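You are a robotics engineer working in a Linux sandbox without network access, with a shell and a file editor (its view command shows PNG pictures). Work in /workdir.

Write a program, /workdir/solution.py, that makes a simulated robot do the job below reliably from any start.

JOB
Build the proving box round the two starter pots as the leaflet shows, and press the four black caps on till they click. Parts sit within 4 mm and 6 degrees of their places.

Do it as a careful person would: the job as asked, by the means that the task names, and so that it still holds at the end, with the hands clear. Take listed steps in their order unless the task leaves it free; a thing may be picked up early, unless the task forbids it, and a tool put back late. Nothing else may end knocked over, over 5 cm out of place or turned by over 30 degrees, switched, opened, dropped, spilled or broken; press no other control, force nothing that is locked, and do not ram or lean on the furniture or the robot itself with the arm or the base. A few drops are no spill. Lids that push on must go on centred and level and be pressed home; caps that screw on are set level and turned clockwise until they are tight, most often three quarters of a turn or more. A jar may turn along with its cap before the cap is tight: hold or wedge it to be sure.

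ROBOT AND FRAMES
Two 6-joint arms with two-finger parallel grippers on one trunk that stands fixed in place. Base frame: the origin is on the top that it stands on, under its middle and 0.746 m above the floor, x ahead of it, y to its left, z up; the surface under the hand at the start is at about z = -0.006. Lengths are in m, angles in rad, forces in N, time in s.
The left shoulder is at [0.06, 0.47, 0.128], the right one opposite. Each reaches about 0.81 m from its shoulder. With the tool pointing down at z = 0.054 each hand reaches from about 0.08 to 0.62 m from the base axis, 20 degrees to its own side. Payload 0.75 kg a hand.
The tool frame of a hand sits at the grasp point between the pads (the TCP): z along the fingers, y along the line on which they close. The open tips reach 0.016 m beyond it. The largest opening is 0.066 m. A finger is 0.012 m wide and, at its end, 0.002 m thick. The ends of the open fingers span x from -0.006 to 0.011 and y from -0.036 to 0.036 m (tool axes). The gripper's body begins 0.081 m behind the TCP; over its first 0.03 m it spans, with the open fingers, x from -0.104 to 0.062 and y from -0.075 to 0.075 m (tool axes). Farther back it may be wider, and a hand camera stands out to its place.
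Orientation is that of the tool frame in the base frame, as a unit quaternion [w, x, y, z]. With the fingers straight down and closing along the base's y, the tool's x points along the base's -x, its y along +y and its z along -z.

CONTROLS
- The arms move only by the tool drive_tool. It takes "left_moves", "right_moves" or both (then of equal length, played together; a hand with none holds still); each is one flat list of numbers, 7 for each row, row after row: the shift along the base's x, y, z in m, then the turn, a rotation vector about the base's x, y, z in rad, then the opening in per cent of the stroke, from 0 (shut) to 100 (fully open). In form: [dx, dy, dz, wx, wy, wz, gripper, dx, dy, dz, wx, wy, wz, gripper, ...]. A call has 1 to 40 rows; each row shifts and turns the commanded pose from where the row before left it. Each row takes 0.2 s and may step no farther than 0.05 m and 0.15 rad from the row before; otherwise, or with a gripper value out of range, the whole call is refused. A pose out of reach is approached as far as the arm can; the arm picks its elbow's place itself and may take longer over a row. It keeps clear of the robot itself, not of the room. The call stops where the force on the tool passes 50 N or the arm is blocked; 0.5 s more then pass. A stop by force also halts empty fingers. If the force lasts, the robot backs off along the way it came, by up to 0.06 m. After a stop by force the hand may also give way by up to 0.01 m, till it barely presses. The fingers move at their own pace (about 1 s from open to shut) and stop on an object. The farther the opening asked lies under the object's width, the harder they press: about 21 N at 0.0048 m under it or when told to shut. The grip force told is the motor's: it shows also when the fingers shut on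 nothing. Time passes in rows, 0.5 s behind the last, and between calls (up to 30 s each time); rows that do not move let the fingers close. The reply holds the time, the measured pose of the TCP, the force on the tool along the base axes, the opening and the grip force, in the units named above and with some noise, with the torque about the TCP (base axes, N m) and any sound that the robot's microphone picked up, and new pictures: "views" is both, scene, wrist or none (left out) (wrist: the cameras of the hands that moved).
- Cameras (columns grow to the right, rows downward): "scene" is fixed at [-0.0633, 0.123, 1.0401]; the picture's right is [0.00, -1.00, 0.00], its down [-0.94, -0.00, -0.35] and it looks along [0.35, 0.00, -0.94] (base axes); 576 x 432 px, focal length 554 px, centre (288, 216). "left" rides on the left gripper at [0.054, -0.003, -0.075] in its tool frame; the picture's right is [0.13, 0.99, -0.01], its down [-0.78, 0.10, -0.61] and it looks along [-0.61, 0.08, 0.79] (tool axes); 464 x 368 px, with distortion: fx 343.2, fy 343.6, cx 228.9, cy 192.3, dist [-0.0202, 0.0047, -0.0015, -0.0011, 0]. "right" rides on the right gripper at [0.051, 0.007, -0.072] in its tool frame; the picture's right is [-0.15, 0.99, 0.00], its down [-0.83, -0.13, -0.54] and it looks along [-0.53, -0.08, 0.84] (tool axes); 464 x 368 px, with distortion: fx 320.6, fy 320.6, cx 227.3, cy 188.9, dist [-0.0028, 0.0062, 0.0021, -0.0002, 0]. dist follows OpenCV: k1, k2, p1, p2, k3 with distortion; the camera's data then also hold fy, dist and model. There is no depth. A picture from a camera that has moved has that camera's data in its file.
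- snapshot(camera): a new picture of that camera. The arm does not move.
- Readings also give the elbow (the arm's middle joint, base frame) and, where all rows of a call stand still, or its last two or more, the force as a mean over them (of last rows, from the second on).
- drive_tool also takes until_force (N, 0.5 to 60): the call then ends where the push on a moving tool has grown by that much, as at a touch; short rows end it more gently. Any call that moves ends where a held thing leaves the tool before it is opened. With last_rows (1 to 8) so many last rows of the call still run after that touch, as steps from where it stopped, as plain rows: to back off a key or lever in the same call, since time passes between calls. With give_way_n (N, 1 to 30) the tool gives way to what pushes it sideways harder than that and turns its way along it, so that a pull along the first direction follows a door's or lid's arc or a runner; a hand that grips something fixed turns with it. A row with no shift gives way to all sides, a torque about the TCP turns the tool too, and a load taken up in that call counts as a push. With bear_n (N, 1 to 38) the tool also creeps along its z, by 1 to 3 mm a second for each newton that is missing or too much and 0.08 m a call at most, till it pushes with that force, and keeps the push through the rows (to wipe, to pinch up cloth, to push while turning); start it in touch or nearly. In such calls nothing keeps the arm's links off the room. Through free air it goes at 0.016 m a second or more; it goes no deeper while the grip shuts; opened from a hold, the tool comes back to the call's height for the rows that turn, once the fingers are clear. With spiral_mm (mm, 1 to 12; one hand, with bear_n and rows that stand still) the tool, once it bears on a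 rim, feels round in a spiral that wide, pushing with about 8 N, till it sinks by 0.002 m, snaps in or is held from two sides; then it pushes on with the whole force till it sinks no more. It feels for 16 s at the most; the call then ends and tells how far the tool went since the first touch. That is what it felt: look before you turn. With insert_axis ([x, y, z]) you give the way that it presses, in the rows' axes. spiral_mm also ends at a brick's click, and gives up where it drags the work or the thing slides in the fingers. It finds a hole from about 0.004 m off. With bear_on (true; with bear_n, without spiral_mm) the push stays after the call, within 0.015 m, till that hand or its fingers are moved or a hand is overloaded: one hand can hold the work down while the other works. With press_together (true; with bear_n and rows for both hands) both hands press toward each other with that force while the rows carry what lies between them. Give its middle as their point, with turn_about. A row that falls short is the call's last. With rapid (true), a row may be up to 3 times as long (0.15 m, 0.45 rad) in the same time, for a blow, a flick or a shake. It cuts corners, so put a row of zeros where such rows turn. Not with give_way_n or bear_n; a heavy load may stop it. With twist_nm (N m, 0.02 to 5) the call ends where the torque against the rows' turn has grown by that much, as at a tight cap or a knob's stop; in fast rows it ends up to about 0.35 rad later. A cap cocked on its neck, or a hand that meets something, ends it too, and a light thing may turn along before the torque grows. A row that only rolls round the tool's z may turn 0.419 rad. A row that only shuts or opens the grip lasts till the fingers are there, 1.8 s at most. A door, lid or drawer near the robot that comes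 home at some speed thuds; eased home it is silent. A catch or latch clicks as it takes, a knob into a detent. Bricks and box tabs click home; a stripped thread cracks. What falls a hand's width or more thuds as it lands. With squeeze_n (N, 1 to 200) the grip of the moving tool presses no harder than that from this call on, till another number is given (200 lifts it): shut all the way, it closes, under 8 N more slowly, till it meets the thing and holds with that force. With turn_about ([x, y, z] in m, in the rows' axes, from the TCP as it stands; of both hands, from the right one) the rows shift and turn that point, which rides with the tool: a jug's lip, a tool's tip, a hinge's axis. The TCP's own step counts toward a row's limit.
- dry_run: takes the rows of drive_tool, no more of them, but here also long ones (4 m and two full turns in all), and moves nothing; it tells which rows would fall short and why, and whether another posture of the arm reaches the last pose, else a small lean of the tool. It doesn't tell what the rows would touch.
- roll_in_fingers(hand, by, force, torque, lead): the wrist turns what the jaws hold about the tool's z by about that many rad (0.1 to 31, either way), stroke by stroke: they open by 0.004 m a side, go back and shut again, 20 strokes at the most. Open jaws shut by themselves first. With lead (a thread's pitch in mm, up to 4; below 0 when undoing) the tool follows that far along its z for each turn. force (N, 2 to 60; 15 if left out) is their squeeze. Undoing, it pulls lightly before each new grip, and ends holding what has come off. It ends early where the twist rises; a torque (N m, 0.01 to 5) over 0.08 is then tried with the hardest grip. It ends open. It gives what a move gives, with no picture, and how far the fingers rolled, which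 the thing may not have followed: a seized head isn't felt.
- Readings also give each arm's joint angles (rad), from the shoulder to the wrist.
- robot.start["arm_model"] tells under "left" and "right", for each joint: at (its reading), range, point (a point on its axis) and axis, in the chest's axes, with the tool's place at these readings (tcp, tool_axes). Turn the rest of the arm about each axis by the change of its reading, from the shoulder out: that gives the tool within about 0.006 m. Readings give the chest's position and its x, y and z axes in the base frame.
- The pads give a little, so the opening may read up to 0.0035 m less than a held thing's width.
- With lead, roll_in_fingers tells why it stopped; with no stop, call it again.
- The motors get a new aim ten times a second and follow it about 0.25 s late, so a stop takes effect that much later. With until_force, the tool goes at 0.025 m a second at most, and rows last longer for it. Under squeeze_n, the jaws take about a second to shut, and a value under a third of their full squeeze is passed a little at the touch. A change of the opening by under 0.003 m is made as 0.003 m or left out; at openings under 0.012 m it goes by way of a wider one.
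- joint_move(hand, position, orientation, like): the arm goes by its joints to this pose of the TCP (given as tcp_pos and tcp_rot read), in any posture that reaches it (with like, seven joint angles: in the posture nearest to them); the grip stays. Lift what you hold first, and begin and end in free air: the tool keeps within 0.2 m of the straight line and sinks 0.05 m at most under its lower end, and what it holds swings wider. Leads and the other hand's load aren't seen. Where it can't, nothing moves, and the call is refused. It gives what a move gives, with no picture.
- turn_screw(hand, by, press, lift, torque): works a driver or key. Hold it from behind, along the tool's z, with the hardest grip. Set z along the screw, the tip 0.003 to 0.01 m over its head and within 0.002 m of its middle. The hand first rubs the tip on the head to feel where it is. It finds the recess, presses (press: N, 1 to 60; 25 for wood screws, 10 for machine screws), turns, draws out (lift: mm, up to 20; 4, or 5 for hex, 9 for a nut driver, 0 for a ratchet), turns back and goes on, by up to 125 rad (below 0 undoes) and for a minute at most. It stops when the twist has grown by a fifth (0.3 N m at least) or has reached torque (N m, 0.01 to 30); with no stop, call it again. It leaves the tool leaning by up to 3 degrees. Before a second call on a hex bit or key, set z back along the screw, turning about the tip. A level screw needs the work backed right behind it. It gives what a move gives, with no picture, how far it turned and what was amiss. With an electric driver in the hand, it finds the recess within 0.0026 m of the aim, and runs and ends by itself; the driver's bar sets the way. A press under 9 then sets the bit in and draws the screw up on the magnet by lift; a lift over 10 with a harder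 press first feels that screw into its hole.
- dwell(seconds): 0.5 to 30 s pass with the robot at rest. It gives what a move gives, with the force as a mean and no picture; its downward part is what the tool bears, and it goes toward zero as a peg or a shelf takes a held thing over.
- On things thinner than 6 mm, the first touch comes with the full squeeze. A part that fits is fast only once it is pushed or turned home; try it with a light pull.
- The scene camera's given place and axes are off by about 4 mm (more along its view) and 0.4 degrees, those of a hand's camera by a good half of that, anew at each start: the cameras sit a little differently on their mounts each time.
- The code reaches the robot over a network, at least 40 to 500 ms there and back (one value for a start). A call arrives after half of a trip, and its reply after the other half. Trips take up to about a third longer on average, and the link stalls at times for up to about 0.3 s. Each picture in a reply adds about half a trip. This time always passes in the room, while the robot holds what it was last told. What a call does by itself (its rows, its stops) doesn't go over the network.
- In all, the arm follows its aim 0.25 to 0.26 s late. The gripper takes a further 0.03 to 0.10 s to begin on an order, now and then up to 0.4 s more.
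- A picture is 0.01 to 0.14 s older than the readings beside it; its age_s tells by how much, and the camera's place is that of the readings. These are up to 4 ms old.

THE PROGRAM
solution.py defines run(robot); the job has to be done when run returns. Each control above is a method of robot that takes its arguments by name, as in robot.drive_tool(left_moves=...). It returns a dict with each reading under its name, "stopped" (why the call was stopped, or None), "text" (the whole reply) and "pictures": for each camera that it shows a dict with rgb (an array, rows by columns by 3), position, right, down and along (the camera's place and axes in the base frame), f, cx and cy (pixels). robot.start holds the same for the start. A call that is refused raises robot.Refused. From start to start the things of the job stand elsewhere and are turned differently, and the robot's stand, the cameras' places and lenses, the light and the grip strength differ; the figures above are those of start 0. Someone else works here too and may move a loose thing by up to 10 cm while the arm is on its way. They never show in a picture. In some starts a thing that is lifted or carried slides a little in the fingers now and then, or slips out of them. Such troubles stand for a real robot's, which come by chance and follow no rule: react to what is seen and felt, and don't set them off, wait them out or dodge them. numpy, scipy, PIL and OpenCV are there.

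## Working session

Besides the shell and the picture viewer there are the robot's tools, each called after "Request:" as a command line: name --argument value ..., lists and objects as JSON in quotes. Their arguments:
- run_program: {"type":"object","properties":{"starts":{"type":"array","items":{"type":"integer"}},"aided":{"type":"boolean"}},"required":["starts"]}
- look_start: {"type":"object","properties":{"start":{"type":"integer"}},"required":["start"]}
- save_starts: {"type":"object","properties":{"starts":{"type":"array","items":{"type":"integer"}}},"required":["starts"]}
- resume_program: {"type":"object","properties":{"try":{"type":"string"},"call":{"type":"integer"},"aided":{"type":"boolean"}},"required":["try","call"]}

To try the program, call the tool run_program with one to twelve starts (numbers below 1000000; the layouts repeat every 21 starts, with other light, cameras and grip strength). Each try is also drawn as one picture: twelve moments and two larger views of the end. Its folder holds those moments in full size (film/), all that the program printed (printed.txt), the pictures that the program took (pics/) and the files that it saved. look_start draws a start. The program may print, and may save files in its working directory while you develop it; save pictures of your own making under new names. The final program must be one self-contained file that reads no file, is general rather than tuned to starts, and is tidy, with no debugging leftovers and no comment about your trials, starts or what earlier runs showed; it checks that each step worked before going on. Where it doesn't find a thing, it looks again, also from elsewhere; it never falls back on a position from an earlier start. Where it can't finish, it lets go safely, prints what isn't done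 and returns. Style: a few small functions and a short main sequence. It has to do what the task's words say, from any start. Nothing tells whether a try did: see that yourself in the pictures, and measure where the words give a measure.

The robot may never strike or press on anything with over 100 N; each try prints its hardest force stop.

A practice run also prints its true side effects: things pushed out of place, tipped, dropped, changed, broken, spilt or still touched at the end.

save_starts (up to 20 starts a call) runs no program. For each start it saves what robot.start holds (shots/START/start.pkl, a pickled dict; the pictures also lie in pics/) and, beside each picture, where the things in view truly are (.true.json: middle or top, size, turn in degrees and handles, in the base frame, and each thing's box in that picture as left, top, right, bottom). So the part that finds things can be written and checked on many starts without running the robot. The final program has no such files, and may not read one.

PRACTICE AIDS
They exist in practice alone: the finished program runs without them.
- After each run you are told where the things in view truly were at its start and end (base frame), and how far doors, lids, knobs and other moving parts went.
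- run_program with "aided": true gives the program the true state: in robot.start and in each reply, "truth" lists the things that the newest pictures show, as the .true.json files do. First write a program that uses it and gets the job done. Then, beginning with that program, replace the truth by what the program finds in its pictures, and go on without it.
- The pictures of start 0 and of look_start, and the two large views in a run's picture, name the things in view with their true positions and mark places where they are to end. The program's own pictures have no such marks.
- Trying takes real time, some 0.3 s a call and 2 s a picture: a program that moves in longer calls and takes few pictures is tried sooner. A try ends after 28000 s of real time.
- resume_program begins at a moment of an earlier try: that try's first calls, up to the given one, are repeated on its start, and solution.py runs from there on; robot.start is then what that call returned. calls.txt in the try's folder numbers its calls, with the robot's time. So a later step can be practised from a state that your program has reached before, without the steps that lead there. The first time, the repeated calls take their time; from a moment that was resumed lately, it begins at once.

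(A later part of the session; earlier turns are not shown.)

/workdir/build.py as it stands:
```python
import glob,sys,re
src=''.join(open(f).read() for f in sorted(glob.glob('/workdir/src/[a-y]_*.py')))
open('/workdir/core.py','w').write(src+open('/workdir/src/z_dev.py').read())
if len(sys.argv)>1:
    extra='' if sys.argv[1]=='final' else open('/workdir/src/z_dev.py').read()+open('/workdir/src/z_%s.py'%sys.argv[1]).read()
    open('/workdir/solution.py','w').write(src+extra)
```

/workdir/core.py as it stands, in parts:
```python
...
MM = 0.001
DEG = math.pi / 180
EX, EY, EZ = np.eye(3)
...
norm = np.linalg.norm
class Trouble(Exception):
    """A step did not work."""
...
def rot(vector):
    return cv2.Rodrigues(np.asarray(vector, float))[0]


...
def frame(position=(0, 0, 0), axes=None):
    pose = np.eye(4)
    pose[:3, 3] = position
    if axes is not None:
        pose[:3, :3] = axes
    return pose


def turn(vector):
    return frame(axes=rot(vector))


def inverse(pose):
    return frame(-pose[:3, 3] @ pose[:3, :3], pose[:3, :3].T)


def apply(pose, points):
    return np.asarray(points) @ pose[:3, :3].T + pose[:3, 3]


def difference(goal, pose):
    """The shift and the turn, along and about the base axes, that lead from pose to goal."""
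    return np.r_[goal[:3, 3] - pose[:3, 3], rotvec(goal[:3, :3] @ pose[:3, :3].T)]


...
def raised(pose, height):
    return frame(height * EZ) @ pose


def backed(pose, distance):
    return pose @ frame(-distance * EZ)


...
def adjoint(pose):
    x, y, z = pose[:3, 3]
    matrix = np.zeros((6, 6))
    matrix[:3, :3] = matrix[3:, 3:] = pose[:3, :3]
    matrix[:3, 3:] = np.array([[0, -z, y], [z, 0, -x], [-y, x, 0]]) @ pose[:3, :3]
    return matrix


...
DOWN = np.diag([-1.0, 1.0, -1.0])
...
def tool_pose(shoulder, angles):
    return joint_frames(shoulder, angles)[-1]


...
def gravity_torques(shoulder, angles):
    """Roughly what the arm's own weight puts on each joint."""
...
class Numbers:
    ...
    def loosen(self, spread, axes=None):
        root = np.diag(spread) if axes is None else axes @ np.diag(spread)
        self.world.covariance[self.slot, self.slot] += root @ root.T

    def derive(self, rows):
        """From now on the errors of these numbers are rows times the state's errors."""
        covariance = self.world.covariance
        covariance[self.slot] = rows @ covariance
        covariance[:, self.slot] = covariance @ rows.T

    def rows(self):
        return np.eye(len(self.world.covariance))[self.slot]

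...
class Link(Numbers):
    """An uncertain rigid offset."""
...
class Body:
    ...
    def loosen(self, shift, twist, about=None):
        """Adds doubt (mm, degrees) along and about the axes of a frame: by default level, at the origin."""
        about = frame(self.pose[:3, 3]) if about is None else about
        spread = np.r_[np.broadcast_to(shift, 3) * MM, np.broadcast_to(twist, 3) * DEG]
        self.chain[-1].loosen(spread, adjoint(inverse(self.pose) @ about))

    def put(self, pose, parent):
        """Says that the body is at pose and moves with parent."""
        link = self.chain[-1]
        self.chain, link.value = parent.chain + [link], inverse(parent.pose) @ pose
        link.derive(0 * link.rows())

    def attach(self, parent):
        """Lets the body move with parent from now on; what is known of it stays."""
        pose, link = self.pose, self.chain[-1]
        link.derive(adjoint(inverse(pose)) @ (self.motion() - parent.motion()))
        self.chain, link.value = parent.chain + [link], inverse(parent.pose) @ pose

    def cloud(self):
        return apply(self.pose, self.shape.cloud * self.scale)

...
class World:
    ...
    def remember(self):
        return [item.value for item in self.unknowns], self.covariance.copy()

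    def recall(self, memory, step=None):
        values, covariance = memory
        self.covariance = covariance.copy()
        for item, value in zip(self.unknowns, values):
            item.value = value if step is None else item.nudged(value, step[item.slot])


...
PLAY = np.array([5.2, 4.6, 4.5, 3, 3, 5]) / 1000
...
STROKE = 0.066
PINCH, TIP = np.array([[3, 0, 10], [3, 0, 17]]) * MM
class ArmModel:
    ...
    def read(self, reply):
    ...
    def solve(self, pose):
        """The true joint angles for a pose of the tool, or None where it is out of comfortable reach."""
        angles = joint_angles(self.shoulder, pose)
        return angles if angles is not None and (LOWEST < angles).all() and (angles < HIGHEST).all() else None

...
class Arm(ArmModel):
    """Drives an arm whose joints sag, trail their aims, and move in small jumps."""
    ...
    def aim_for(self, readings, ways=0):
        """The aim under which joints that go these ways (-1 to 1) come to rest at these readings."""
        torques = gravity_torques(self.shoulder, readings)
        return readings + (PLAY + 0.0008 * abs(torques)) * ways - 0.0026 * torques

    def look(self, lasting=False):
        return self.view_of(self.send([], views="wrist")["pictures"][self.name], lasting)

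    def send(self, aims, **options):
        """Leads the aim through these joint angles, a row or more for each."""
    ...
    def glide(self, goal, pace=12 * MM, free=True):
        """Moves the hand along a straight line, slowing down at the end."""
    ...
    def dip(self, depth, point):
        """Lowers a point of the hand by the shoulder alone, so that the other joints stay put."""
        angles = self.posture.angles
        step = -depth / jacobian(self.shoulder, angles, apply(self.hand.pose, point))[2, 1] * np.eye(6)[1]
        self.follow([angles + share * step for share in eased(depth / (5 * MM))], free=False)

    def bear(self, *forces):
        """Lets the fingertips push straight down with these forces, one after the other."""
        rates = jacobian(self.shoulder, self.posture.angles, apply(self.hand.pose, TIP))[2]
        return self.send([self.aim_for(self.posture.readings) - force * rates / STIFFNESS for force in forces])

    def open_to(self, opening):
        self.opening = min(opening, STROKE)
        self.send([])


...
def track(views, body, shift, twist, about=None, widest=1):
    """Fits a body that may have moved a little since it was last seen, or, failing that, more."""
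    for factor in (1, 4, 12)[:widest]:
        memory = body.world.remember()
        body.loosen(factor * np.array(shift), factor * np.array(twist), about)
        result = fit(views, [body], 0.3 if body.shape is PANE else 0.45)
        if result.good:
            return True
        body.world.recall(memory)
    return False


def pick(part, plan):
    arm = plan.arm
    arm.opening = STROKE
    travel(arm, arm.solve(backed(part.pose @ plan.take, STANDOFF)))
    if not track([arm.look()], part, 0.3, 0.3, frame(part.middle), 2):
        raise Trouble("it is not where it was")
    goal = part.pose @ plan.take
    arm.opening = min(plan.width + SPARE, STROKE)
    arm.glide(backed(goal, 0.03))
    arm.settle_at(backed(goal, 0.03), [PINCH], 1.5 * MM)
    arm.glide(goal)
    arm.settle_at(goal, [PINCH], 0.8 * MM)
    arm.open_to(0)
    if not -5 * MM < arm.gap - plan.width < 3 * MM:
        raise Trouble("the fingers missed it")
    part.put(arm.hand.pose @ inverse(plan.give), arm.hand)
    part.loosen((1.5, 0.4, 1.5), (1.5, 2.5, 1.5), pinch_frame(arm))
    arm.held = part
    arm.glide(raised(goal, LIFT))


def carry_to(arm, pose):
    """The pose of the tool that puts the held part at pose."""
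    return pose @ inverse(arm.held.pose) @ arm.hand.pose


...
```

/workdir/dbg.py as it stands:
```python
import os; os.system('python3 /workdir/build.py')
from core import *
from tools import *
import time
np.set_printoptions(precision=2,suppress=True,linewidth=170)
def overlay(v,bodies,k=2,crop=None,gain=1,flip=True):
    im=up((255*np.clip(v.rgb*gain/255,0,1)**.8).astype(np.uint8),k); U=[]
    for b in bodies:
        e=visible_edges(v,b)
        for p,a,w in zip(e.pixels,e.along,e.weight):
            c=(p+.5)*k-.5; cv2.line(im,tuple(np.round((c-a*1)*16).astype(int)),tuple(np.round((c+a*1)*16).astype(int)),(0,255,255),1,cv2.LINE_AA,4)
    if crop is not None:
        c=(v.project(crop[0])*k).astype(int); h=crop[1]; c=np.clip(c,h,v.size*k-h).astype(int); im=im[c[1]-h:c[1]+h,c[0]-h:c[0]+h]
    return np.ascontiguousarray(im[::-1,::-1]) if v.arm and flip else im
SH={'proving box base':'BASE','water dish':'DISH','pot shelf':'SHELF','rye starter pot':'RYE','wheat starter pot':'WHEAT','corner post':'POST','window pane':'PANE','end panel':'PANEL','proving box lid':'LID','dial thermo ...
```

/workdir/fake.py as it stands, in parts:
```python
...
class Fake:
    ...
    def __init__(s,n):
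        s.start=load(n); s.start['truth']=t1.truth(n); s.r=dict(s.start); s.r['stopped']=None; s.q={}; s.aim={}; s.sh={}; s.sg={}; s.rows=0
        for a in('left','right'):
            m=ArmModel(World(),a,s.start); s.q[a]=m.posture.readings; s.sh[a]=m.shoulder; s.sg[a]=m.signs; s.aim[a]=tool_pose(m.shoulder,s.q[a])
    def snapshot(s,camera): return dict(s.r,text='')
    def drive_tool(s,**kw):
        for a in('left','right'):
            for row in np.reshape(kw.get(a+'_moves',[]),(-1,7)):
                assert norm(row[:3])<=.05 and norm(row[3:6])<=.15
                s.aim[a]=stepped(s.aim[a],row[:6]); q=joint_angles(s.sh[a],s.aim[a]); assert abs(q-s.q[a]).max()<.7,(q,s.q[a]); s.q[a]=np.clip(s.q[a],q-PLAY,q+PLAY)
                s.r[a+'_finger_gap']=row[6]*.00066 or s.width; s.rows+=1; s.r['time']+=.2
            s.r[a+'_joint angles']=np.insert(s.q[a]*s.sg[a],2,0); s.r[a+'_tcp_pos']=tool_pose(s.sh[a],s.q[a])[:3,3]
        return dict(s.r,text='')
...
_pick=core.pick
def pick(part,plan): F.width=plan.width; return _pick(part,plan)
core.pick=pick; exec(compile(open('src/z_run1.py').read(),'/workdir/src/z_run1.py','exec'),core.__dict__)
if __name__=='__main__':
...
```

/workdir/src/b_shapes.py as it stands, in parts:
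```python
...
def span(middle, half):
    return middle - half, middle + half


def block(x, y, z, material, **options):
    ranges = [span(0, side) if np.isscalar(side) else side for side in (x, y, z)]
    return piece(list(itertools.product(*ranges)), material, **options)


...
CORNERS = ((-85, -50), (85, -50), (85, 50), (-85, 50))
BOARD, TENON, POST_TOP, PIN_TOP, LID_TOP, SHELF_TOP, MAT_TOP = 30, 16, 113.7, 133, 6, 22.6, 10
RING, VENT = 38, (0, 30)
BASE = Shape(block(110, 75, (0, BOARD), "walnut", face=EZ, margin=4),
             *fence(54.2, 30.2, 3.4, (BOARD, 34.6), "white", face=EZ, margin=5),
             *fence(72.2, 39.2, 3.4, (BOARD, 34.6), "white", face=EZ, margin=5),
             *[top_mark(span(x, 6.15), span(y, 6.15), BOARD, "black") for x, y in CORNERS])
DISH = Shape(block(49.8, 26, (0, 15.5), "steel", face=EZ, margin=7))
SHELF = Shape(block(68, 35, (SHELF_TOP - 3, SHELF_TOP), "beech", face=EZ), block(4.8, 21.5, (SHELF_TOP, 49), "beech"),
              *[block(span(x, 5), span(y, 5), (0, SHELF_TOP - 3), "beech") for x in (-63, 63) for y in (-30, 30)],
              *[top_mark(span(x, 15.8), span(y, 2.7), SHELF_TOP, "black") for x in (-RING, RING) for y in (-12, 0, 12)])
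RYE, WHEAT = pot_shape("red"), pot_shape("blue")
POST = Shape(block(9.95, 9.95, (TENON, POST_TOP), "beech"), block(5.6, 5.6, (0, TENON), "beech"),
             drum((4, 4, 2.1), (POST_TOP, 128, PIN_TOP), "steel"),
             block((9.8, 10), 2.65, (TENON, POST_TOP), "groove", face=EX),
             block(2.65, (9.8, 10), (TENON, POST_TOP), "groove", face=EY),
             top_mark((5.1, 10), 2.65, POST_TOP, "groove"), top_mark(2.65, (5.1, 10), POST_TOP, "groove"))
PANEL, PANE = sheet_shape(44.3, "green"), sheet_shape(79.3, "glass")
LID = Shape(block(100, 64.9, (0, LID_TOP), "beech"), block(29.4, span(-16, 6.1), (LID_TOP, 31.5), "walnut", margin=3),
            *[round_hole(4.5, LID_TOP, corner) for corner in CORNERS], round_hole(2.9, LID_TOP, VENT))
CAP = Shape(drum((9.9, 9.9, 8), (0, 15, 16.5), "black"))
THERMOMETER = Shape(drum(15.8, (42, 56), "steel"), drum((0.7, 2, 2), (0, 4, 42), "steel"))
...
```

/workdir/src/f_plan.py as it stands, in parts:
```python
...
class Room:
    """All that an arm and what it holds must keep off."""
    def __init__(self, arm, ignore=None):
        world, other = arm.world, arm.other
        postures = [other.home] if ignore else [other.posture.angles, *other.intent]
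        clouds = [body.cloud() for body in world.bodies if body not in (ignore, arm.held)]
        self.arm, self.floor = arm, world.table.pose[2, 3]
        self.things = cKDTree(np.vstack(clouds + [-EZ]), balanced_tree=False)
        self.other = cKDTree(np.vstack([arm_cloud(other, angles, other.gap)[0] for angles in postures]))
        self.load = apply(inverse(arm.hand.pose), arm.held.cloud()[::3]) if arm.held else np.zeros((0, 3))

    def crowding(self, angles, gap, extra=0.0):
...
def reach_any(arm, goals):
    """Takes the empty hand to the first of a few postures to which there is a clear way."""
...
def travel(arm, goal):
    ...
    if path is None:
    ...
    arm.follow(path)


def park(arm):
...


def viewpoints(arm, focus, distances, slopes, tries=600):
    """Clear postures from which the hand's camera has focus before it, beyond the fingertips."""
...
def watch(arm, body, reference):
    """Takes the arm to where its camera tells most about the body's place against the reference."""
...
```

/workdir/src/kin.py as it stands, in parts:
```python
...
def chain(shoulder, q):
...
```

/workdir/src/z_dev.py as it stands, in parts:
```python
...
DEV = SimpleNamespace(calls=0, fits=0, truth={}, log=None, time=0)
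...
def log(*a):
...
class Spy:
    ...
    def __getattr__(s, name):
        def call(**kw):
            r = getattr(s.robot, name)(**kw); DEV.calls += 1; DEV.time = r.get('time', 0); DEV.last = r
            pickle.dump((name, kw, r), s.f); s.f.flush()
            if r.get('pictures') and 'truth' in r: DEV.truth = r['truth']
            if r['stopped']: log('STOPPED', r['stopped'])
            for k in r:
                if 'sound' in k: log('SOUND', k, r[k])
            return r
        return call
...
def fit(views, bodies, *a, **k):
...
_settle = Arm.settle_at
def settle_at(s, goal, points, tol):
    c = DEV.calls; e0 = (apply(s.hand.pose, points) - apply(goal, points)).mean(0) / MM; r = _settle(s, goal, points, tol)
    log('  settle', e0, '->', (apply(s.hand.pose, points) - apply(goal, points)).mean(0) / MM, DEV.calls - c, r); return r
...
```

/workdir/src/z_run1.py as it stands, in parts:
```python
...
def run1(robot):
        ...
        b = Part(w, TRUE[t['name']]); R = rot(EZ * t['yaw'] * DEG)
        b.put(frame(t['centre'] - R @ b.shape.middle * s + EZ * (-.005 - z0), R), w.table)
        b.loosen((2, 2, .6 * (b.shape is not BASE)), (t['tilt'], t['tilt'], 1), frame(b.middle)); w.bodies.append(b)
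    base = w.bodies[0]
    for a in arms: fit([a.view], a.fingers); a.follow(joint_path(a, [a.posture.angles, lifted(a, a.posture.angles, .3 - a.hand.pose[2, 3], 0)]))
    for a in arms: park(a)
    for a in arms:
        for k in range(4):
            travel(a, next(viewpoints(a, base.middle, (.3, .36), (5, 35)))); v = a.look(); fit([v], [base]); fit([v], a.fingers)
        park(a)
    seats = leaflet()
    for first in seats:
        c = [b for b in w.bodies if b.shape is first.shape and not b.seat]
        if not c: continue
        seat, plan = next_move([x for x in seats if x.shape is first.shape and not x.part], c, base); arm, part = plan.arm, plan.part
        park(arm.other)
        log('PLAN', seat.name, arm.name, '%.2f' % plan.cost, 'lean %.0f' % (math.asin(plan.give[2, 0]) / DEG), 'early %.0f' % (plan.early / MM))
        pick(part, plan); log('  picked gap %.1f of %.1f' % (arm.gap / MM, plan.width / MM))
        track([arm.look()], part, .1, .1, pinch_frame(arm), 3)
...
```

View /tmp/o.png

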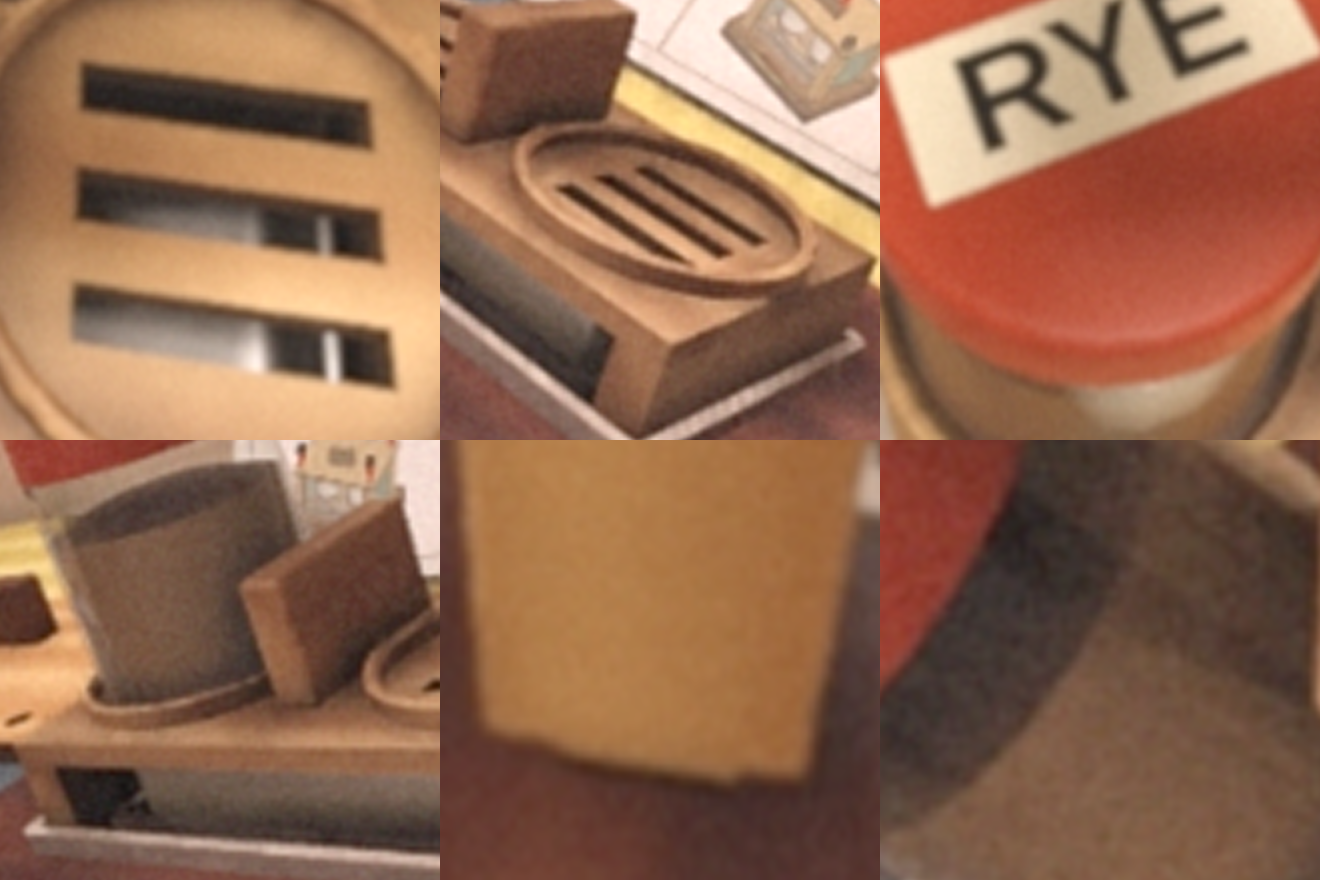

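```bash
cd /workdir && python3 - <<'EOF'
p='/workdir/src/b_shapes.py'; s=open(p).read()
s=s.replace('''*[block(span(x, 5), span(y, 5), (0, SHELF_TOP - 3), "beech") for x in (-63, 63) for y in (-30, 30)],''','''*[block(span(x, 5), 35, (0, SHELF_TOP - 5), "beech") for x in (-63, 63)],''').replace('block(68, 35, (SHELF_TOP - 3, SHELF_TOP)','block(68, 35, (SHELF_TOP - 5, SHELF_TOP)')
open(p,'w').write(s)
EOF
cat > src/h_parts.py <<'EOF'


# ---------------------------------------------------------------- the parts and their seats

def grips(point, width, turns, lean):
    """Ways to pinch a part at a point (mm): turned about its z, then leaning about the line of closing."""
    return [SimpleNamespace(point=np.array(point) * MM, width=width * MM,
                            axes=rot(EZ * angle * DEG) @ rot(EY * slant * DEG) @ DOWN)
            for angle in turns for slant in np.arange(-lean, lean + 1, 7.5)]


# How many turns about its z leave a part the same, how deep it goes into its seat and
# how exactly it must be held over it (mm), and its grips.
HANDLING = {
    BASE: (2, 0, 1, []),
    DISH: (2, 4, 1, grips((0, 0, 15), 52, [0], 60)),
    SHELF: (2, 4, 0.8, grips((0, 0, 39), 10, [90], 60) + grips((0, 0, 39), 44, [0], 60)),
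    RYE: (1, 4, 1, grips((0, 0, 55), 52, range(0, 360, 15), 45)),
    WHEAT: (1, 4, 1, grips((0, 0, 55), 52, range(0, 360, 15), 45)),
    POST: (1, TENON, 0.6, grips((0, 0, 98), 20, range(0, 360, 90), 75)),
    PANEL: (2, POST_TOP - TENON, 0.8, grips((0, 0, 87), 4, [0], 60)),
    PANE: (2, POST_TOP - TENON, 0.8, grips((0, 0, 87), 4, [0], 60)),
    LID: (1, PIN_TOP - POST_TOP, 1, grips((0, -16, 20), 12, [0, 180], 60)),
    CAP: (24, PIN_TOP - POST_TOP - LID_TOP, 0.8, grips((0, 0, 11.5), 20, [0], 60)),
    THERMOMETER: (24, 42, 0.8, grips((0, 0, 51), 32, [0], 60)),
}


class Part(Body):
    """A part of the kit."""

    def __init__(self, world, shape):
        super().__init__(world, [Link(world)], shape, sized=True)
        count, entry, leeway, self.grips = HANDLING[shape]
        self.entry, self.seat = entry * MM * world.scale, None
        self.alike = [turn(EZ * 2 * np.pi * k / count) for k in range(count)]
        sole = shape.corners[shape.corners[:, 2] < 0.1 * MM].max(0)
        self.feet = np.array([(-1, -1, 0), (1, -1, 0), (1, 1, 0), (-1, 1, 0)]) * sole
        self.tolerances = np.array([leeway, leeway, 2.5, 25, 25, 50 if count > 2 else leeway / max(norm(sole), 0.02)]) * MM

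    def hold(self, grip):
        """The pose of the tool in the part's frame."""
        return frame(grip.point * self.scale, grip.axes) @ frame(-PINCH)

    def relabel(self, twist):
        """Takes another frame on the part for its own."""
        link = self.chain[-1]
        link.value = link.value @ twist
        link.derive(adjoint(inverse(twist)) @ link.rows())


class Seat:
    """A place on the base (mm, degrees). It follows its guides: points on the parts in other seats."""

    def __init__(self, base, name, shape, place, angle=0, guides=()):
        self.ground, self.name, self.shape, self.guides, self.part = base, name, shape, guides, None
        self.place, self.axes = np.array(place) * MM, rot(EZ * angle * DEG)

    @property
    def nominal(self):
        return self.ground.pose @ frame(self.place * self.ground.scale, self.axes)

    @property
    def pose(self):
        if not self.guides:
            return self.nominal
        meant = apply(self.ground.pose, [np.array(point) * MM * self.ground.scale for _, point in self.guides])
        found = np.array([apply(seat.part.pose @ inverse(seat.nominal), point)
                          for (seat, _), point in zip(self.guides, meant)])
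        middle, levers = meant.mean(0), meant - meant.mean(0)
        twist = np.cross(levers, found - meant)[:, 2].sum() / ((levers ** 2).sum() + 1e-6)
        shift = (found - meant).mean(0) * (1, 1, 0)
        return frame(middle + shift, rot(EZ * twist)) @ frame(-middle) @ self.nominal


def leaflet(base):
    """The seats, in the order in which they are filled."""
    floor, eaves = BOARD + 1.1, BOARD + POST_TOP - TENON
    dish, shelf = Seat(base, "water dish", DISH, (0, 0, floor)), Seat(base, "pot shelf", SHELF, (0, 0, floor))
    pots = [Seat(base, name, shape, (x, 0, floor + SHELF_TOP + 1), 0, [(shelf, (x, 0, floor + SHELF_TOP))])
            for name, shape, x in (("rye pot", RYE, -RING), ("wheat pot", WHEAT, RING))]
    posts = [Seat(base, f"post {k + 1}", POST, (*corner, BOARD - TENON), 90 * k) for k, corner in enumerate(CORNERS)]
    tops = [(post, (*corner, eaves)) for post, corner in zip(posts, CORNERS)]
    panels = [Seat(base, f"{name} end panel", PANEL, (side, 0, BOARD), 90,
                   [(post, (x, 0.85 * y, z)) for post, (x, y, z) in tops if x == side])
              for name, side in (("left", -85), ("right", 85))]
    panes = [Seat(base, f"{name} pane", PANE, (0, side, BOARD), 0,
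                  [(post, (0.91 * x, y, z)) for post, (x, y, z) in tops if y == side])
             for name, side in (("back", 50), ("front", -50))]
    lid = Seat(base, "lid", LID, (0, 0, eaves), 0, tops)
    caps = [Seat(base, f"cap {k + 1}", CAP, (*corner, eaves + LID_TOP), 0, [(posts[k], (*corner, eaves + 15))])
            for k, corner in enumerate(CORNERS)]
    thermometer = Seat(base, "thermometer", THERMOMETER, (*VENT, eaves + LID_TOP - 42), 0, [(lid, (*VENT, eaves))])
    return [dish, shelf, *pots, *posts, *panels, *panes, lid, *caps, thermometer]
EOF
cat > src/i_moves.py <<'EOF'


# ---------------------------------------------------------------- choosing arms and grips

STANDOFF, LIFT, HOVER, SPARE, RELEASE = 0.05, 0.035, 0.015, 0.016, 0.007


def best_posture(room, poses, opening, lift):
    """Of some poses of the tool, the handiest one: its cost and its number."""
    arm, choices = room.arm, []
    for number, pose in enumerate(poses):
        angles = arm.solve(pose) if pose[2, 2] < -0.25 else None
        if angles is not None:
            postures = [angles, arm.solve(backed(pose, STANDOFF)), arm.solve(raised(pose, lift))]
            if all(item is not None and abs(item - angles).max() < 1 for item in postures):
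                elbow, wrist = np.min(postures, axis=0)[[2, 4]]
                cost = 1 + pose[2, 2] + max(1.1 - elbow, 0) ** 2 + max(0.7 - wrist, 0) + 0.1 * angles[3] ** 2
                choices.append((cost + 0.01 * angles[5] ** 2, number, postures))
    best = (np.inf, 0)
    for cost, number, postures in sorted(choices):
        if cost < best[0]:
            crowding = max(room.crowding(angles, opening) for angles in postures[:2])
            if crowding < 0.8:
                best = min(best, (cost + 2 * crowding ** 2, number))
    return best


def best_release(room, part, hold, goal, width, budget=np.inf):
    """The cost of bringing a part so held to goal, which way round, and how early it is let go.

    A part that slides deep into its seat may be let go a little early, to keep the hand off the box.
    """
    best = (np.inf, 0, 0)
    for early in np.arange(0, min(part.entry - 0.025, 0.03), 0.007) if part.entry > 0.03 else [0]:
        if 30 * early < min(budget, best[0]):
            poses = [raised(goal, early) @ alike @ hold for alike in part.alike]
            cost, number = best_posture(room, poses, width + RELEASE, part.entry + HOVER - early)
            best = min(best, (cost + 30 * early, number, early))
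    return best


def plan_move(part, start, goal):
    """The arm and the grip that best bring the part from start to goal, or None."""
    best = SimpleNamespace(cost=np.inf)
    for room in [Room(arm, part) for arm in part.world.arms]:
        for grip in sorted(part.grips, key=lambda item: item.axes[2, 2]):
            holds, width = [alike @ part.hold(grip) for alike in part.alike], grip.width * part.scale
            if 2 + sum(min((pose @ hold)[2, 2] for hold in holds) for pose in (start, goal)) < best.cost:
                cost, number = best_posture(room, [start @ hold for hold in holds], min(width + SPARE, STROKE), LIFT)
                if cost < best.cost:
                    cost += best_release(room, part, holds[0], goal, width, best.cost - cost)[0]
                if cost < best.cost:
                    best = SimpleNamespace(cost=cost, part=part, arm=room.arm, width=width, hold=holds[number])
    return best if best.cost < np.inf else None


def next_move(seats, parts):
    """Shares out the parts among the seats, and gives the seat, the part and the plan that are easiest now."""
    plans = [[plan_move(part, part.pose, seat.pose) for part in parts] for seat in seats]
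    costs = np.array([[plan.cost if plan else 10 for plan in row] for row in plans])
    row, column = min(zip(*linear_sum_assignment(costs ** 2)), key=lambda pair: costs[pair])
    return seats[row], parts[column], plans[row][column]
EOF
cat > src/j_handle.py <<'EOF'


# ---------------------------------------------------------------- handling parts

ROUGHLY, CLOSELY = np.array([[3, 3, 8, 60, 60, 60], [1.6, 1.6, 3, 50, 50, 50]]) * MM


def pinch_frame(arm):
    return arm.hand.pose @ frame(PINCH)


def track(views, body, shift, twist, about=None, widest=1):
    """Fits a body that may have moved a little since it was last seen, or, failing that, more."""
    for factor in (1, 4, 12)[:widest]:
        memory = body.world.remember()
        body.loosen(factor * np.array(shift), factor * np.array(twist), about)
        if fit(views, [body], 0.3 if body.shape is PANE else 0.45).good:
            return True
        body.world.recall(memory)
    return False


def track_seat(views, seat):
    if seat.ground.shape:
        track(views, seat.ground, (0.1, 0.1, 0), (0, 0, 0.05), widest=3)
    for guide, _ in seat.guides:
        track(views, guide.part, (0.1, 0.1, 0.02), (0.05, 0.05, 0.3))


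def track_held(views, arm):
    return track(views, arm.held, (0.4, 0.1, 0.4), (0.3, 0.7, 0.3), pinch_frame(arm), 3)


def pick(plan):
    arm, part = plan.arm, plan.part
    park(arm.other)
    arm.opening = STROKE
    travel(arm, arm.solve(backed(part.pose @ plan.hold, STANDOFF)))
    if not track([arm.look()], part, 0.3, 0.3, frame(part.middle), 2):
        raise Trouble("it is not where it was")
    goal = part.pose @ plan.hold
    arm.opening = min(plan.width + SPARE, STROKE)
    for pose, tolerances in ((backed(goal, 0.03), ROUGHLY), (goal, CLOSELY)):
        arm.glide(pose)
        arm.settle_at(pose, PINCH, tolerances)
    miss = (apply(inverse(arm.hand.pose) @ goal, PINCH) - PINCH) * (1, 0, 1)
    arm.open_to(0)
    if not max(plan.width - 5 * MM, MM) < arm.gap < plan.width + 3 * MM:
        raise Trouble("the fingers missed it")
    part.put(arm.hand.pose @ frame(miss) @ inverse(plan.hold), arm.hand)
    part.loosen((1, 0.4, 1), (1.5, 2, 1.5), pinch_frame(arm))
    arm.held = part
    arm.glide(raised(goal, LIFT))
    track_held([arm.look()], arm)


def carry_to(arm, pose):
    """The pose of the tool that puts the held part at pose."""
    return pose @ inverse(arm.held.pose) @ arm.hand.pose


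def bring_over(arm, seat):
    """Carries the held part over its seat, and gives the height at which it has to be let go."""
    part = arm.held
    cost, number, early = best_release(Room(arm, part), part, inverse(part.pose) @ arm.hand.pose, seat.pose, arm.gap)
    if cost == np.inf:
        raise Trouble("it sits badly in the fingers")
    part.relabel(inverse(part.alike[number]))
    travel(arm, arm.solve(carry_to(arm, raised(seat.pose, part.entry + HOVER))))
    down = carry_to(arm, raised(seat.pose, early))
    arm.intent = [arm.solve(down), arm.solve(backed(down, STANDOFF))]
    return early


def height_over(part, seat):
    return part.pose[2, 3] - seat.pose[2, 3]


def enter(arm, seat, cameras):
    """Lines the held part up just above the mouth of its seat and dips it in."""
    part = arm.held
    arm.glide(carry_to(arm, raised(seat.pose, part.entry + 5 * MM)))
    views = [camera.look() for camera in cameras]
    track_seat(views, seat)
    track_held(views, arm)
    mouth, foot = carry_to(arm, raised(seat.pose, part.entry)), (inverse(arm.hand.pose) @ part.pose)[:3, 3]
    arm.settle_at(mouth, foot, part.tolerances, 4.5 * MM, 10)
    note("hover", arm, seat)
    arm.dip(height_over(part, seat) - part.entry + 8 * MM, foot)
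    note("dipped", arm, seat)
    aside = norm(difference(part.pose, seat.pose)[:2])
    return height_over(part, seat) < max(part.entry - 3 * MM, 2 * MM) or part.entry < 5 * MM and aside < MM


def release(arm, ground):
    part, arm.held = arm.held, None
    part.attach(ground)
    arm.send([arm.aim_for(arm.posture.readings)])
    arm.open_to(arm.gap + RELEASE + 2 * MM)
    arm.glide(backed(arm.hand.pose, STANDOFF))


def push_home(arm, part, forces):
    """Bears on top of a part with the shut fingertips, harder and harder till it clicks."""
    top = apply(part.pose, part.shape.high * EZ * part.scale)
    poses = [frame(top, grip.axes) @ frame(-TIP) for grip in grips((0, 0, 0), 0, range(0, 360, 30), 45)]
    cost, number = best_posture(Room(arm, part), poses, 0, HOVER)
    if cost == np.inf:
        raise Trouble("its top is out of reach")
    arm.opening = 0
    travel(arm, arm.solve(raised(poses[number], HOVER)))
    arm.glide(raised(poses[number], 5 * MM))
    arm.settle_at(poses[number], TIP, CLOSELY, 5 * MM)
    arm.dip(apply(arm.hand.pose, TIP)[2] - top[2] + 2 * MM, TIP)
    arm.sounds = ""
    for force in forces:
        r = arm.bear(0.8 * force, force, force)
        log('  bear', force, (apply(arm.hand.pose, TIP) - top) / MM, r.get(arm.name + '_mean force'), [l for l in r['text'].split('\n') if not l.startswith(('left', 'right', 'chest', 'time'))])
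        if "click" in arm.sounds:
            break
    arm.bear(0.5 * force, 0)
    arm.glide(raised(poses[number], HOVER))
    return "click" in arm.sounds


def place(arm, seat):
    """Puts the held part into its seat, lets go, and looks whether it sits well."""
    part, early = arm.held, bring_over(arm, seat)
    cameras = [arm, arm.other] if watch(arm.other, part, seat.ground) else [arm]
    if not any(enter(arm, seat, cameras) for _ in range(8)):
        raise Trouble("it does not go in")
    arm.glide(carry_to(arm, raised(seat.pose, early or -2 * MM)), 8 * MM, free=False)
    note("down", arm, seat)
    release(arm, seat.ground)
    views = [camera.look() for camera in cameras]
    track_seat(views, seat)
    fall = max(height_over(part, seat), 0)
    part.put(raised(seat.pose, fall / 3), seat.ground)
    return track(views, part, (1, 1, 1 + 0.4 * fall / MM), 1, widest=2)
EOF
python3 - <<'EOF'
p='/workdir/src/f_plan.py'; s=open(p).read()
s=s.replace("""        self.load = apply(inverse(arm.hand.pose), arm.held.cloud()[::3]) if arm.held else np.zeros((0, 3))
""","""        self.load = np.zeros((0, 3)) if ignore or not arm.held else apply(inverse(arm.hand.pose), arm.held.cloud()[::3])
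""")
open(p,'w').write(s)
p='/workdir/src/z_dev.py'; s=open(p).read()
i=s.index('def settle_at'); j=s.index('TRUE = ')
s=s[:i]+'''def settle_at(s, goal, point, *a):
    c = DEV.calls; e = lambda: (apply(s.hand.pose, point) - apply(goal, point)) / MM; e0 = e(); _settle(s, goal, point, *a)
    log('  settle', e0, '->', e(), DEV.calls - c)
Arm.settle_at = settle_at
def note(tag, arm, seat, part=None):
    d = difference((part or arm.held).pose, seat.pose); R = seat.ground.pose[:3, :3]
    log(' ', tag, d[:3] @ R / MM, d[3:] @ R / DEG, 'F', DEV.last.get(arm.name + '_ft_force'), 'gap %.1f' % (arm.gap / MM))
'''+s[j:]
s=s.replace("""            for k in r:
                if 'sound' in k: log('SOUND', k, r[k])
""","""            for l in r['text'].split('\\n'):
                if l and not l.startswith(('left', 'right', 'chest', 'time', 'truth')) and not r.get('pictures'): log('TEXT', l[:200])
""")
s=s.replace("pickle.dump((name, kw, r), s.f)","pickle.dump((name, kw, dict(r, pictures={})), s.f)")
open(p,'w').write(s)
p='/workdir/src/z_run1.py'; s=open(p).read()
i=s.index('    seats = leaflet()')
s=s[:i]+'''    seats = leaflet(base)
    for first in seats:
        c = [b for b in w.bodies if b.shape is first.shape and not b.seat]
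        if not c: continue
        seat, part, plan = next_move([x for x in seats if x.shape is first.shape and not x.part], c); arm = plan.arm
        log('PLAN', seat.name, arm.name, '%.2f' % plan.cost, 'lean %.0f' % (math.acos(-plan.hold[2, 2] * .99999) / DEG))
        pick(plan); log('  picked gap %.1f of %.1f' % (arm.gap / MM, plan.width / MM))
        place(arm, seat); seat.part, part.seat = part, seat
        note('FINAL', arm, seat, part)
        arm.intent = []
        if part.shape is CAP: park(arm.other); push_home(arm, part, (12, 20, 28, 36, 44))
        elif height_over(part, seat) > 3 * MM and part.entry > .01: park(arm.other); push_home(arm, part, (4, 4, 6))
    for a in arms: park(a)
'''
s=s.replace("travel(a, next(viewpoints(a, base.middle, (.3, .36), (5, 35))))","reach_any(a, viewpoints(a, base.middle, (.3, .36), (5, 35)))")
open(p,'w').write(s)
p='/workdir/fake.py'; s=open(p).read()
s=s.replace("def pick(part,plan): F.width=plan.width; return _pick(part,plan)","def pick(plan): F.width=plan.width; return _pick(plan)").replace("s.q[a]=np.clip(s.q[a],q-PLAY,q+PLAY)","g=gravity_torques(s.sh[a],q); q=q+.0026*g; P=PLAY+.0008*abs(g); s.q[a]=np.clip(s.q[a],q-P,q+P)").replace("s.aim[a]=tool_pose(m.shoulder,s.q[a])","s.aim[a]=tool_pose(m.shoulder,s.q[a]-.0026*gravity_torques(m.shoulder,s.q[a]))")
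open(p,'w').write(s)
EOF
time python3 fake.py 0 2 3 2>&1 | cut -c1-900 | tail -30
```

```text
0  water dish L0.01 0| pot shelf L0.00 0| rye pot L0.00 0| wheat pot L0.00 0| post 4 L0.06 8| post 1 L0.20 15| post 2 R0.25 23| post 3 R0.37 30| Lend panel L0.15 15| Rend panel L0.98 38| back pane L1.16 38| front pane R1.27 45| lid L0.03 0| cap 1 L0.00 0 [343 619s cpu14]   bear 4
2  water dish L0.24 23| pot shelf L0.25 23| rye pot R0.09 15| wheat pot R0.21 23| post 2 R0.01 0| post 3 R0.01 0| post 1 R0.02 8| post 4 R0.21 15| Rend panel R0.02 0| Lend panel R0.38 23| front pane R0.02 0| back pane R0.16 15| lid L0.41 30| cap 2 R0.01 0 [326 573s cpu28]   bear 4
3  water dish L0.03 0| pot shelf L0.01 0| rye pot L0.00 0| wheat pot L0.00 0| post 4 L0.07 8| post 1 L0.20 15| post 2 R0.23 23| post 3 R0.39 30| Lend panel L0.13 15| Rend panel L0.74 38| front pane L0.50 30| back pane L1.15 45| lid L0.03 0| cap 4 L0.00 0 [339 600s cpu40]   bear 4
real	0m40.853s
user	0m40.306s
sys	0m0.135s
```

```bash
cd /workdir && python3 build.py run1
```

```text
(no output)
```

Request:
run_program --starts '[0,2,1,7]' --aided true

```text
start 0: the program ran to its end; ended at 1100 s after 432 calls; force stops 0; side effects: none; picture: runs/011_start0/film.png
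truly, at the start (base frame, m): proving box base middle [0.35, 0.163, 0.012], turned -100.0 degrees; water dish middle [0.289, 0.513, 0.013], turned -146.0 degrees; pot shelf middle [0.397, 0.497, 0.03], turned -100.0 degrees; rye starter pot middle [0.279, 0.368, 0.036], turned -100.0 degrees; wheat starter pot middle [0.371, 0.351, 0.036], turned -100.0 degrees; corner post middle [0.273, -0.006, 0.073], turned -100.0 degrees; corner post middle [0.261, -0.075, 0.073], turned -10.0 degrees; corner post middle [0.249, -0.144, 0.073], turned -100.0 degrees; corner post middle [0.243, -0.188, 0.073], turned 171.0 degrees; window pane middle [0.394, -0.083, 0.054], turned -100.0 degrees; end panel middle [0.334, -0.036, 0.054], turned -100.0 degrees; window pane middle [0.455, -0.094, 0.054], turned -100.0 degrees; end panel middle [0.312, -0.163, 0.054], turned -100.0 degrees; proving box lid middle [0.498, 0.416, 0.022], turned 80.0 degrees; dial thermometer middle [0.367, -0.253, 0.021], turned -144.0 degrees; post cap middle [0.205, 0.006, 0.013], turned -100.0 degrees
truly, at the end (base frame, m): proving box base middle [0.35, 0.163, 0.012], turned -100.0 degrees; corner post middle [0.416, 0.241, 0.077], turned 170.0 degrees; corner post middle [0.314, 0.258, 0.077], turned -100.0 degrees; corner post middle [0.284, 0.086, 0.077], turned -10.0 degrees; end panel middle [0.376, 0.257, 0.074], turned -65.0 degrees; window pane middle [0.299, 0.173, 0.075], turned -100.0 degrees; proving box lid middle [0.35, 0.163, 0.144], turned -100.0 degrees; dial thermometer middle [0.367, -0.253, 0.021], turned -144.0 degrees; post cap middle [0.416, 0.241, 0.144], turned -70.0 degrees; post cap middle [0.193, -0.063, 0.013], turned -100.0 degrees; post cap middle [0.186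, -0.161, 0.013], turned -18.0 degrees; post cap middle [0.107, -0.166, 0.003], turned 4.0 degrees; washing-up liquid middle [0.482, -0.443, 0.107], turned -96.0 degrees; lid board middle [0.411, 0.432, -0.001], turned -100.0 degrees; kitchen roll middle [0.327, 0.726, 0.109], turned 94.0 degrees; pane board middle [0.316, -0.12, 0.017], turned -100.0 degrees

start 2: the program ran to its end; ended at 872 s after 466 calls; force stops 0; side effects: none; picture: runs/011_start2/film.png
truly, at the start (base frame, m): proving box base middle [0.335, -0.087, 0.015], turned -84.0 degrees; water dish middle [0.137, 0.239, 0.013], turned 88.0 degrees; pot shelf middle [0.287, 0.26, 0.034], turned -84.0 degrees; rye starter pot middle [0.209, 0.094, 0.04], turned -84.0 degrees; wheat starter pot middle [0.304, 0.104, 0.04], turned -84.0 degrees; corner post middle [0.304, -0.266, 0.078], turned -84.0 degrees; corner post middle [0.312, -0.339, 0.078], turned 6.0 degrees; corner post middle [0.32, -0.412, 0.078], turned -84.0 degrees; corner post middle [0.328, -0.484, 0.078], turned -174.0 degrees; window pane middle [0.448, -0.309, 0.059], turned -84.0 degrees; end panel middle [0.374, -0.279, 0.059], turned -84.0 degrees; window pane middle [0.512, -0.302, 0.059], turned -84.0 degrees; end panel middle [0.388, -0.413, 0.059], turned -84.0 degrees; proving box lid middle [0.409, 0.208, 0.025], turned -85.0 degrees; dial thermometer middle [0.559, -0.458, 0.025], turned -143.0 degrees; post cap middle [0.233, -0.274, 0.016], turned -84.0 degrees
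truly, at the end (base frame, m): proving box base middle [0.335, -0.087, 0.015], turned -84.0 degrees; water dish middle [0.335, -0.086, 0.038], turned -84.0 degrees; pot shelf middle [0.336, -0.086, 0.055], turned -84.0 degrees; rye starter pot middle [0.332, -0.045, 0.088], turned -85.0 degrees; wheat starter pot middle [0.341, -0.125, 0.088], turned -85.0 degrees; corner post middle [0.292, -0.186, 0.083], turned 6.0 degrees; corner post middle [0.399, -0.176, 0.083], turned 96.0 degrees; corner post middle [0.382, 0.015, 0.084], turned -174.0 degrees; corner post middle [0.267, 0.001, 0.084], turned -84.0 degrees; window pane middle [0.292, -0.065, 0.123], turned -82.0 degrees; end panel middle [0.345, -0.18, 0.081], turned -175.0 degrees; window pane middle [0.389, -0.082, 0.09], turned -84.0 degrees; end panel middle [0.325, 0.008, 0.094], turned 6.0 degrees; proving box lid middle [0.409, 0.208, 0.025], turned -85.0 degrees; dial thermometer middle [0.559, -0.458, 0.025], turned -143.0 degrees; post cap middle [0.233, -0.274, 0.016], turned -84.0 degrees
Traceback (most recent call last):
  File "solution.py", line 1437, in run
    try: run1(robot)
         ~~~~^^^^^^^
  File "solution.py", line 1460, in run1
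    pick(plan); log('  picked gap %.1f of %.1f' % (arm.gap / MM, plan.width / MM))
    ~~~~^^^^^^
  File "solution.py", line 1276, in pick
    raise Trouble("it is not where it was")
<run_path>.Trouble: it is not where it was

start 1: the program ran to its end; ended at 117 s after 32 calls; force stops 0; side effects: none; picture: runs/011_start1/film.png
truly, at the start (base frame, m): proving box base middle [0.341, 0.166, 0.012], turned -92.0 degrees; water dish middle [0.248, 0.526, 0.012], turned -70.0 degrees; pot shelf middle [0.341, 0.509, 0.029], turned -92.0 degrees; rye starter pot middle [0.244, 0.373, 0.035], turned -92.0 degrees; wheat starter pot middle [0.337, 0.37, 0.035], turned -92.0 degrees; corner post middle [0.29, -0.013, 0.072], turned -92.0 degrees; corner post middle [0.288, -0.083, 0.072], turned -2.0 degrees; corner post middle [0.286, -0.152, 0.072], turned -92.0 degrees; corner post middle [0.289, -0.2, 0.072], turned -178.0 degrees; window pane middle [0.42, -0.072, 0.054], turned -92.0 degrees; end panel middle [0.354, -0.034, 0.054], turned -92.0 degrees; window pane middle [0.481, -0.074, 0.054], turned -92.0 degrees; end panel middle [0.351, -0.162, 0.054], turned -92.0 degrees; proving box lid middle [0.452, 0.448, 0.021], turned 88.0 degrees; dial thermometer middle [0.356, -0.252, 0.021], turned 97.0 degrees; post cap middle [0.222, -0.011, 0.013], turned -92.0 degrees
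truly, at the end (base frame, m): proving box base middle [0.341, 0.166, 0.012], turned -92.0 degrees; water dish middle [0.247, 0.526, 0.012], turned -69.0 degrees; pot shelf middle [0.341, 0.509, 0.029], turned -92.0 degrees; rye starter pot middle [0.244, 0.373, 0.035], turned -92.0 degrees; wheat starter pot middle [0.337, 0.37, 0.035], turned -92.0 degrees; corner post middle [0.29, -0.013, 0.072], turned -92.0 degrees; corner post middle [0.288, -0.083, 0.072], turned -2.0 degrees; corner post middle [0.286, -0.152, 0.072], turned -92.0 degrees; corner post middle [0.289, -0.2, 0.072], turned -178.0 degrees; window pane middle [0.42, -0.072, 0.054], turned -92.0 degrees; end panel middle [0.354, -0.034, 0.054], turned -92.0 degrees; window pane middle [0.481, -0.074, 0.054], turned -92.0 degrees; end panel middle [0.351, -0.162, 0.054], turned -92.0 degrees; proving box lid middle [0.452, 0.448, 0.021], turned 88.0 degrees; dial thermometer middle [0.356, -0.252, 0.021], turned 97.0 degrees; post cap middle [0.222, -0.011, 0.013], turned -92.0 degrees
 (arm.gap / MM, plan.width / MM))
    ~~~~^^^^^^
  File "solution.py", line 1289, in pick
    arm.glide(raised(goal, LIFT))
    ~~~~~~~~~^^^^^^^^^^^^^^^^^^^^
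  File "solution.py", line 890, in glide
    self.follow(path, free)
    ~~~~~~~~~~~^^^^^^^^^^^^
  File "solution.py", line 875, in follow
    self.send(aims)
    ~~~~~~~~~^^^^^^
  File "solution.py", line 865, in send
    raise Trouble(f"the {self.name} arm was stopped: {reply['stopped']}")
<run_path>.Trouble: the left arm was stopped: stopped in row 7 (left hand): the held thing left the tool; the commanded pose is now the measured one

start 7: the program ran to its end; ended at 79 s after 25 calls; force stops 0; side effects: none; picture: runs/011_start7/film.png
truly, at the start (base frame, m): proving box base middle [0.338, -0.129, 0.013], turned -79.0 degrees; water dish middle [0.105, 0.209, 0.012], turned -123.0 degrees; pot shelf middle [0.263, 0.203, 0.03], turned -79.0 degrees; rye starter pot middle [0.193, 0.053, 0.036], turned -79.0 degrees; wheat starter pot middle [0.288, 0.071, 0.036], turned -79.0 degrees; corner post middle [0.329, -0.319, 0.071], turned -79.0 degrees; corner post middle [0.342, -0.385, 0.071], turned 11.0 degrees; corner post middle [0.354, -0.45, 0.071], turned -79.0 degrees; corner post middle [0.367, -0.516, 0.071], turned -86.0 degrees; window pane middle [0.463, -0.347, 0.053], turned -79.0 degrees; end panel middle [0.394, -0.325, 0.053], turned -79.0 degrees; window pane middle [0.521, -0.336, 0.053], turned -79.0 degrees; end panel middle [0.417, -0.446, 0.053], turned -79.0 degrees; proving box lid middle [0.388, 0.171, 0.022], turned 101.0 degrees; dial thermometer middle [0.422, -0.537, 0.022], turned -134.0 degrees; post cap middle [0.264, -0.331, 0.014], turned -79.0 degrees
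truly, at the end (base frame, m): proving box base middle [0.338, -0.129, 0.013], turned -79.0 degrees; water dish middle [0.023, 0.233, 0.004], turned -121.0 degrees; pot shelf middle [0.263, 0.203, 0.03], turned -79.0 degrees; rye starter pot middle [0.193, 0.053, 0.036], turned -79.0 degrees; wheat starter pot middle [0.288, 0.071, 0.036], turned -79.0 degrees; corner post middle [0.329, -0.319, 0.071], turned -79.0 degrees; corner post middle [0.342, -0.385, 0.071], turned 11.0 degrees; corner post middle [0.354, -0.45, 0.071], turned -79.0 degrees; corner post middle [0.367, -0.516, 0.071], turned -86.0 degrees; window pane middle [0.463, -0.347, 0.053], turned -79.0 degrees; end panel middle [0.394, -0.325, 0.053], turned -79.0 degrees; window pane middle [0.521, -0.336, 0.053], turned -79.0 degrees; end panel middle [0.417, -0.446, 0.053], turned -79.0 degrees; proving box lid middle [0.388, 0.171, 0.022], turned 101.0 degrees; dial thermometer middle [0.422, -0.537, 0.022], turned -134.0 degrees; post cap middle [0.264, -0.331, 0.014], turned -79.0 degrees
Traceback (most recent call last):
  File "solution.py", line 1437, in run
    try: run1(robot)
         ~~~~^^^^^^^
  File "solution.py", line 1460, in run1
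    pick(plan); log('  picked gap %.1f of %.1f' % (arm.gap / MM, plan.width / MM))
    ~~~~^^^^^^
  File "solution.py", line 1276, in pick
    raise Trouble("it is not where it was")
<run_path>.Trouble: it is not where it was
```

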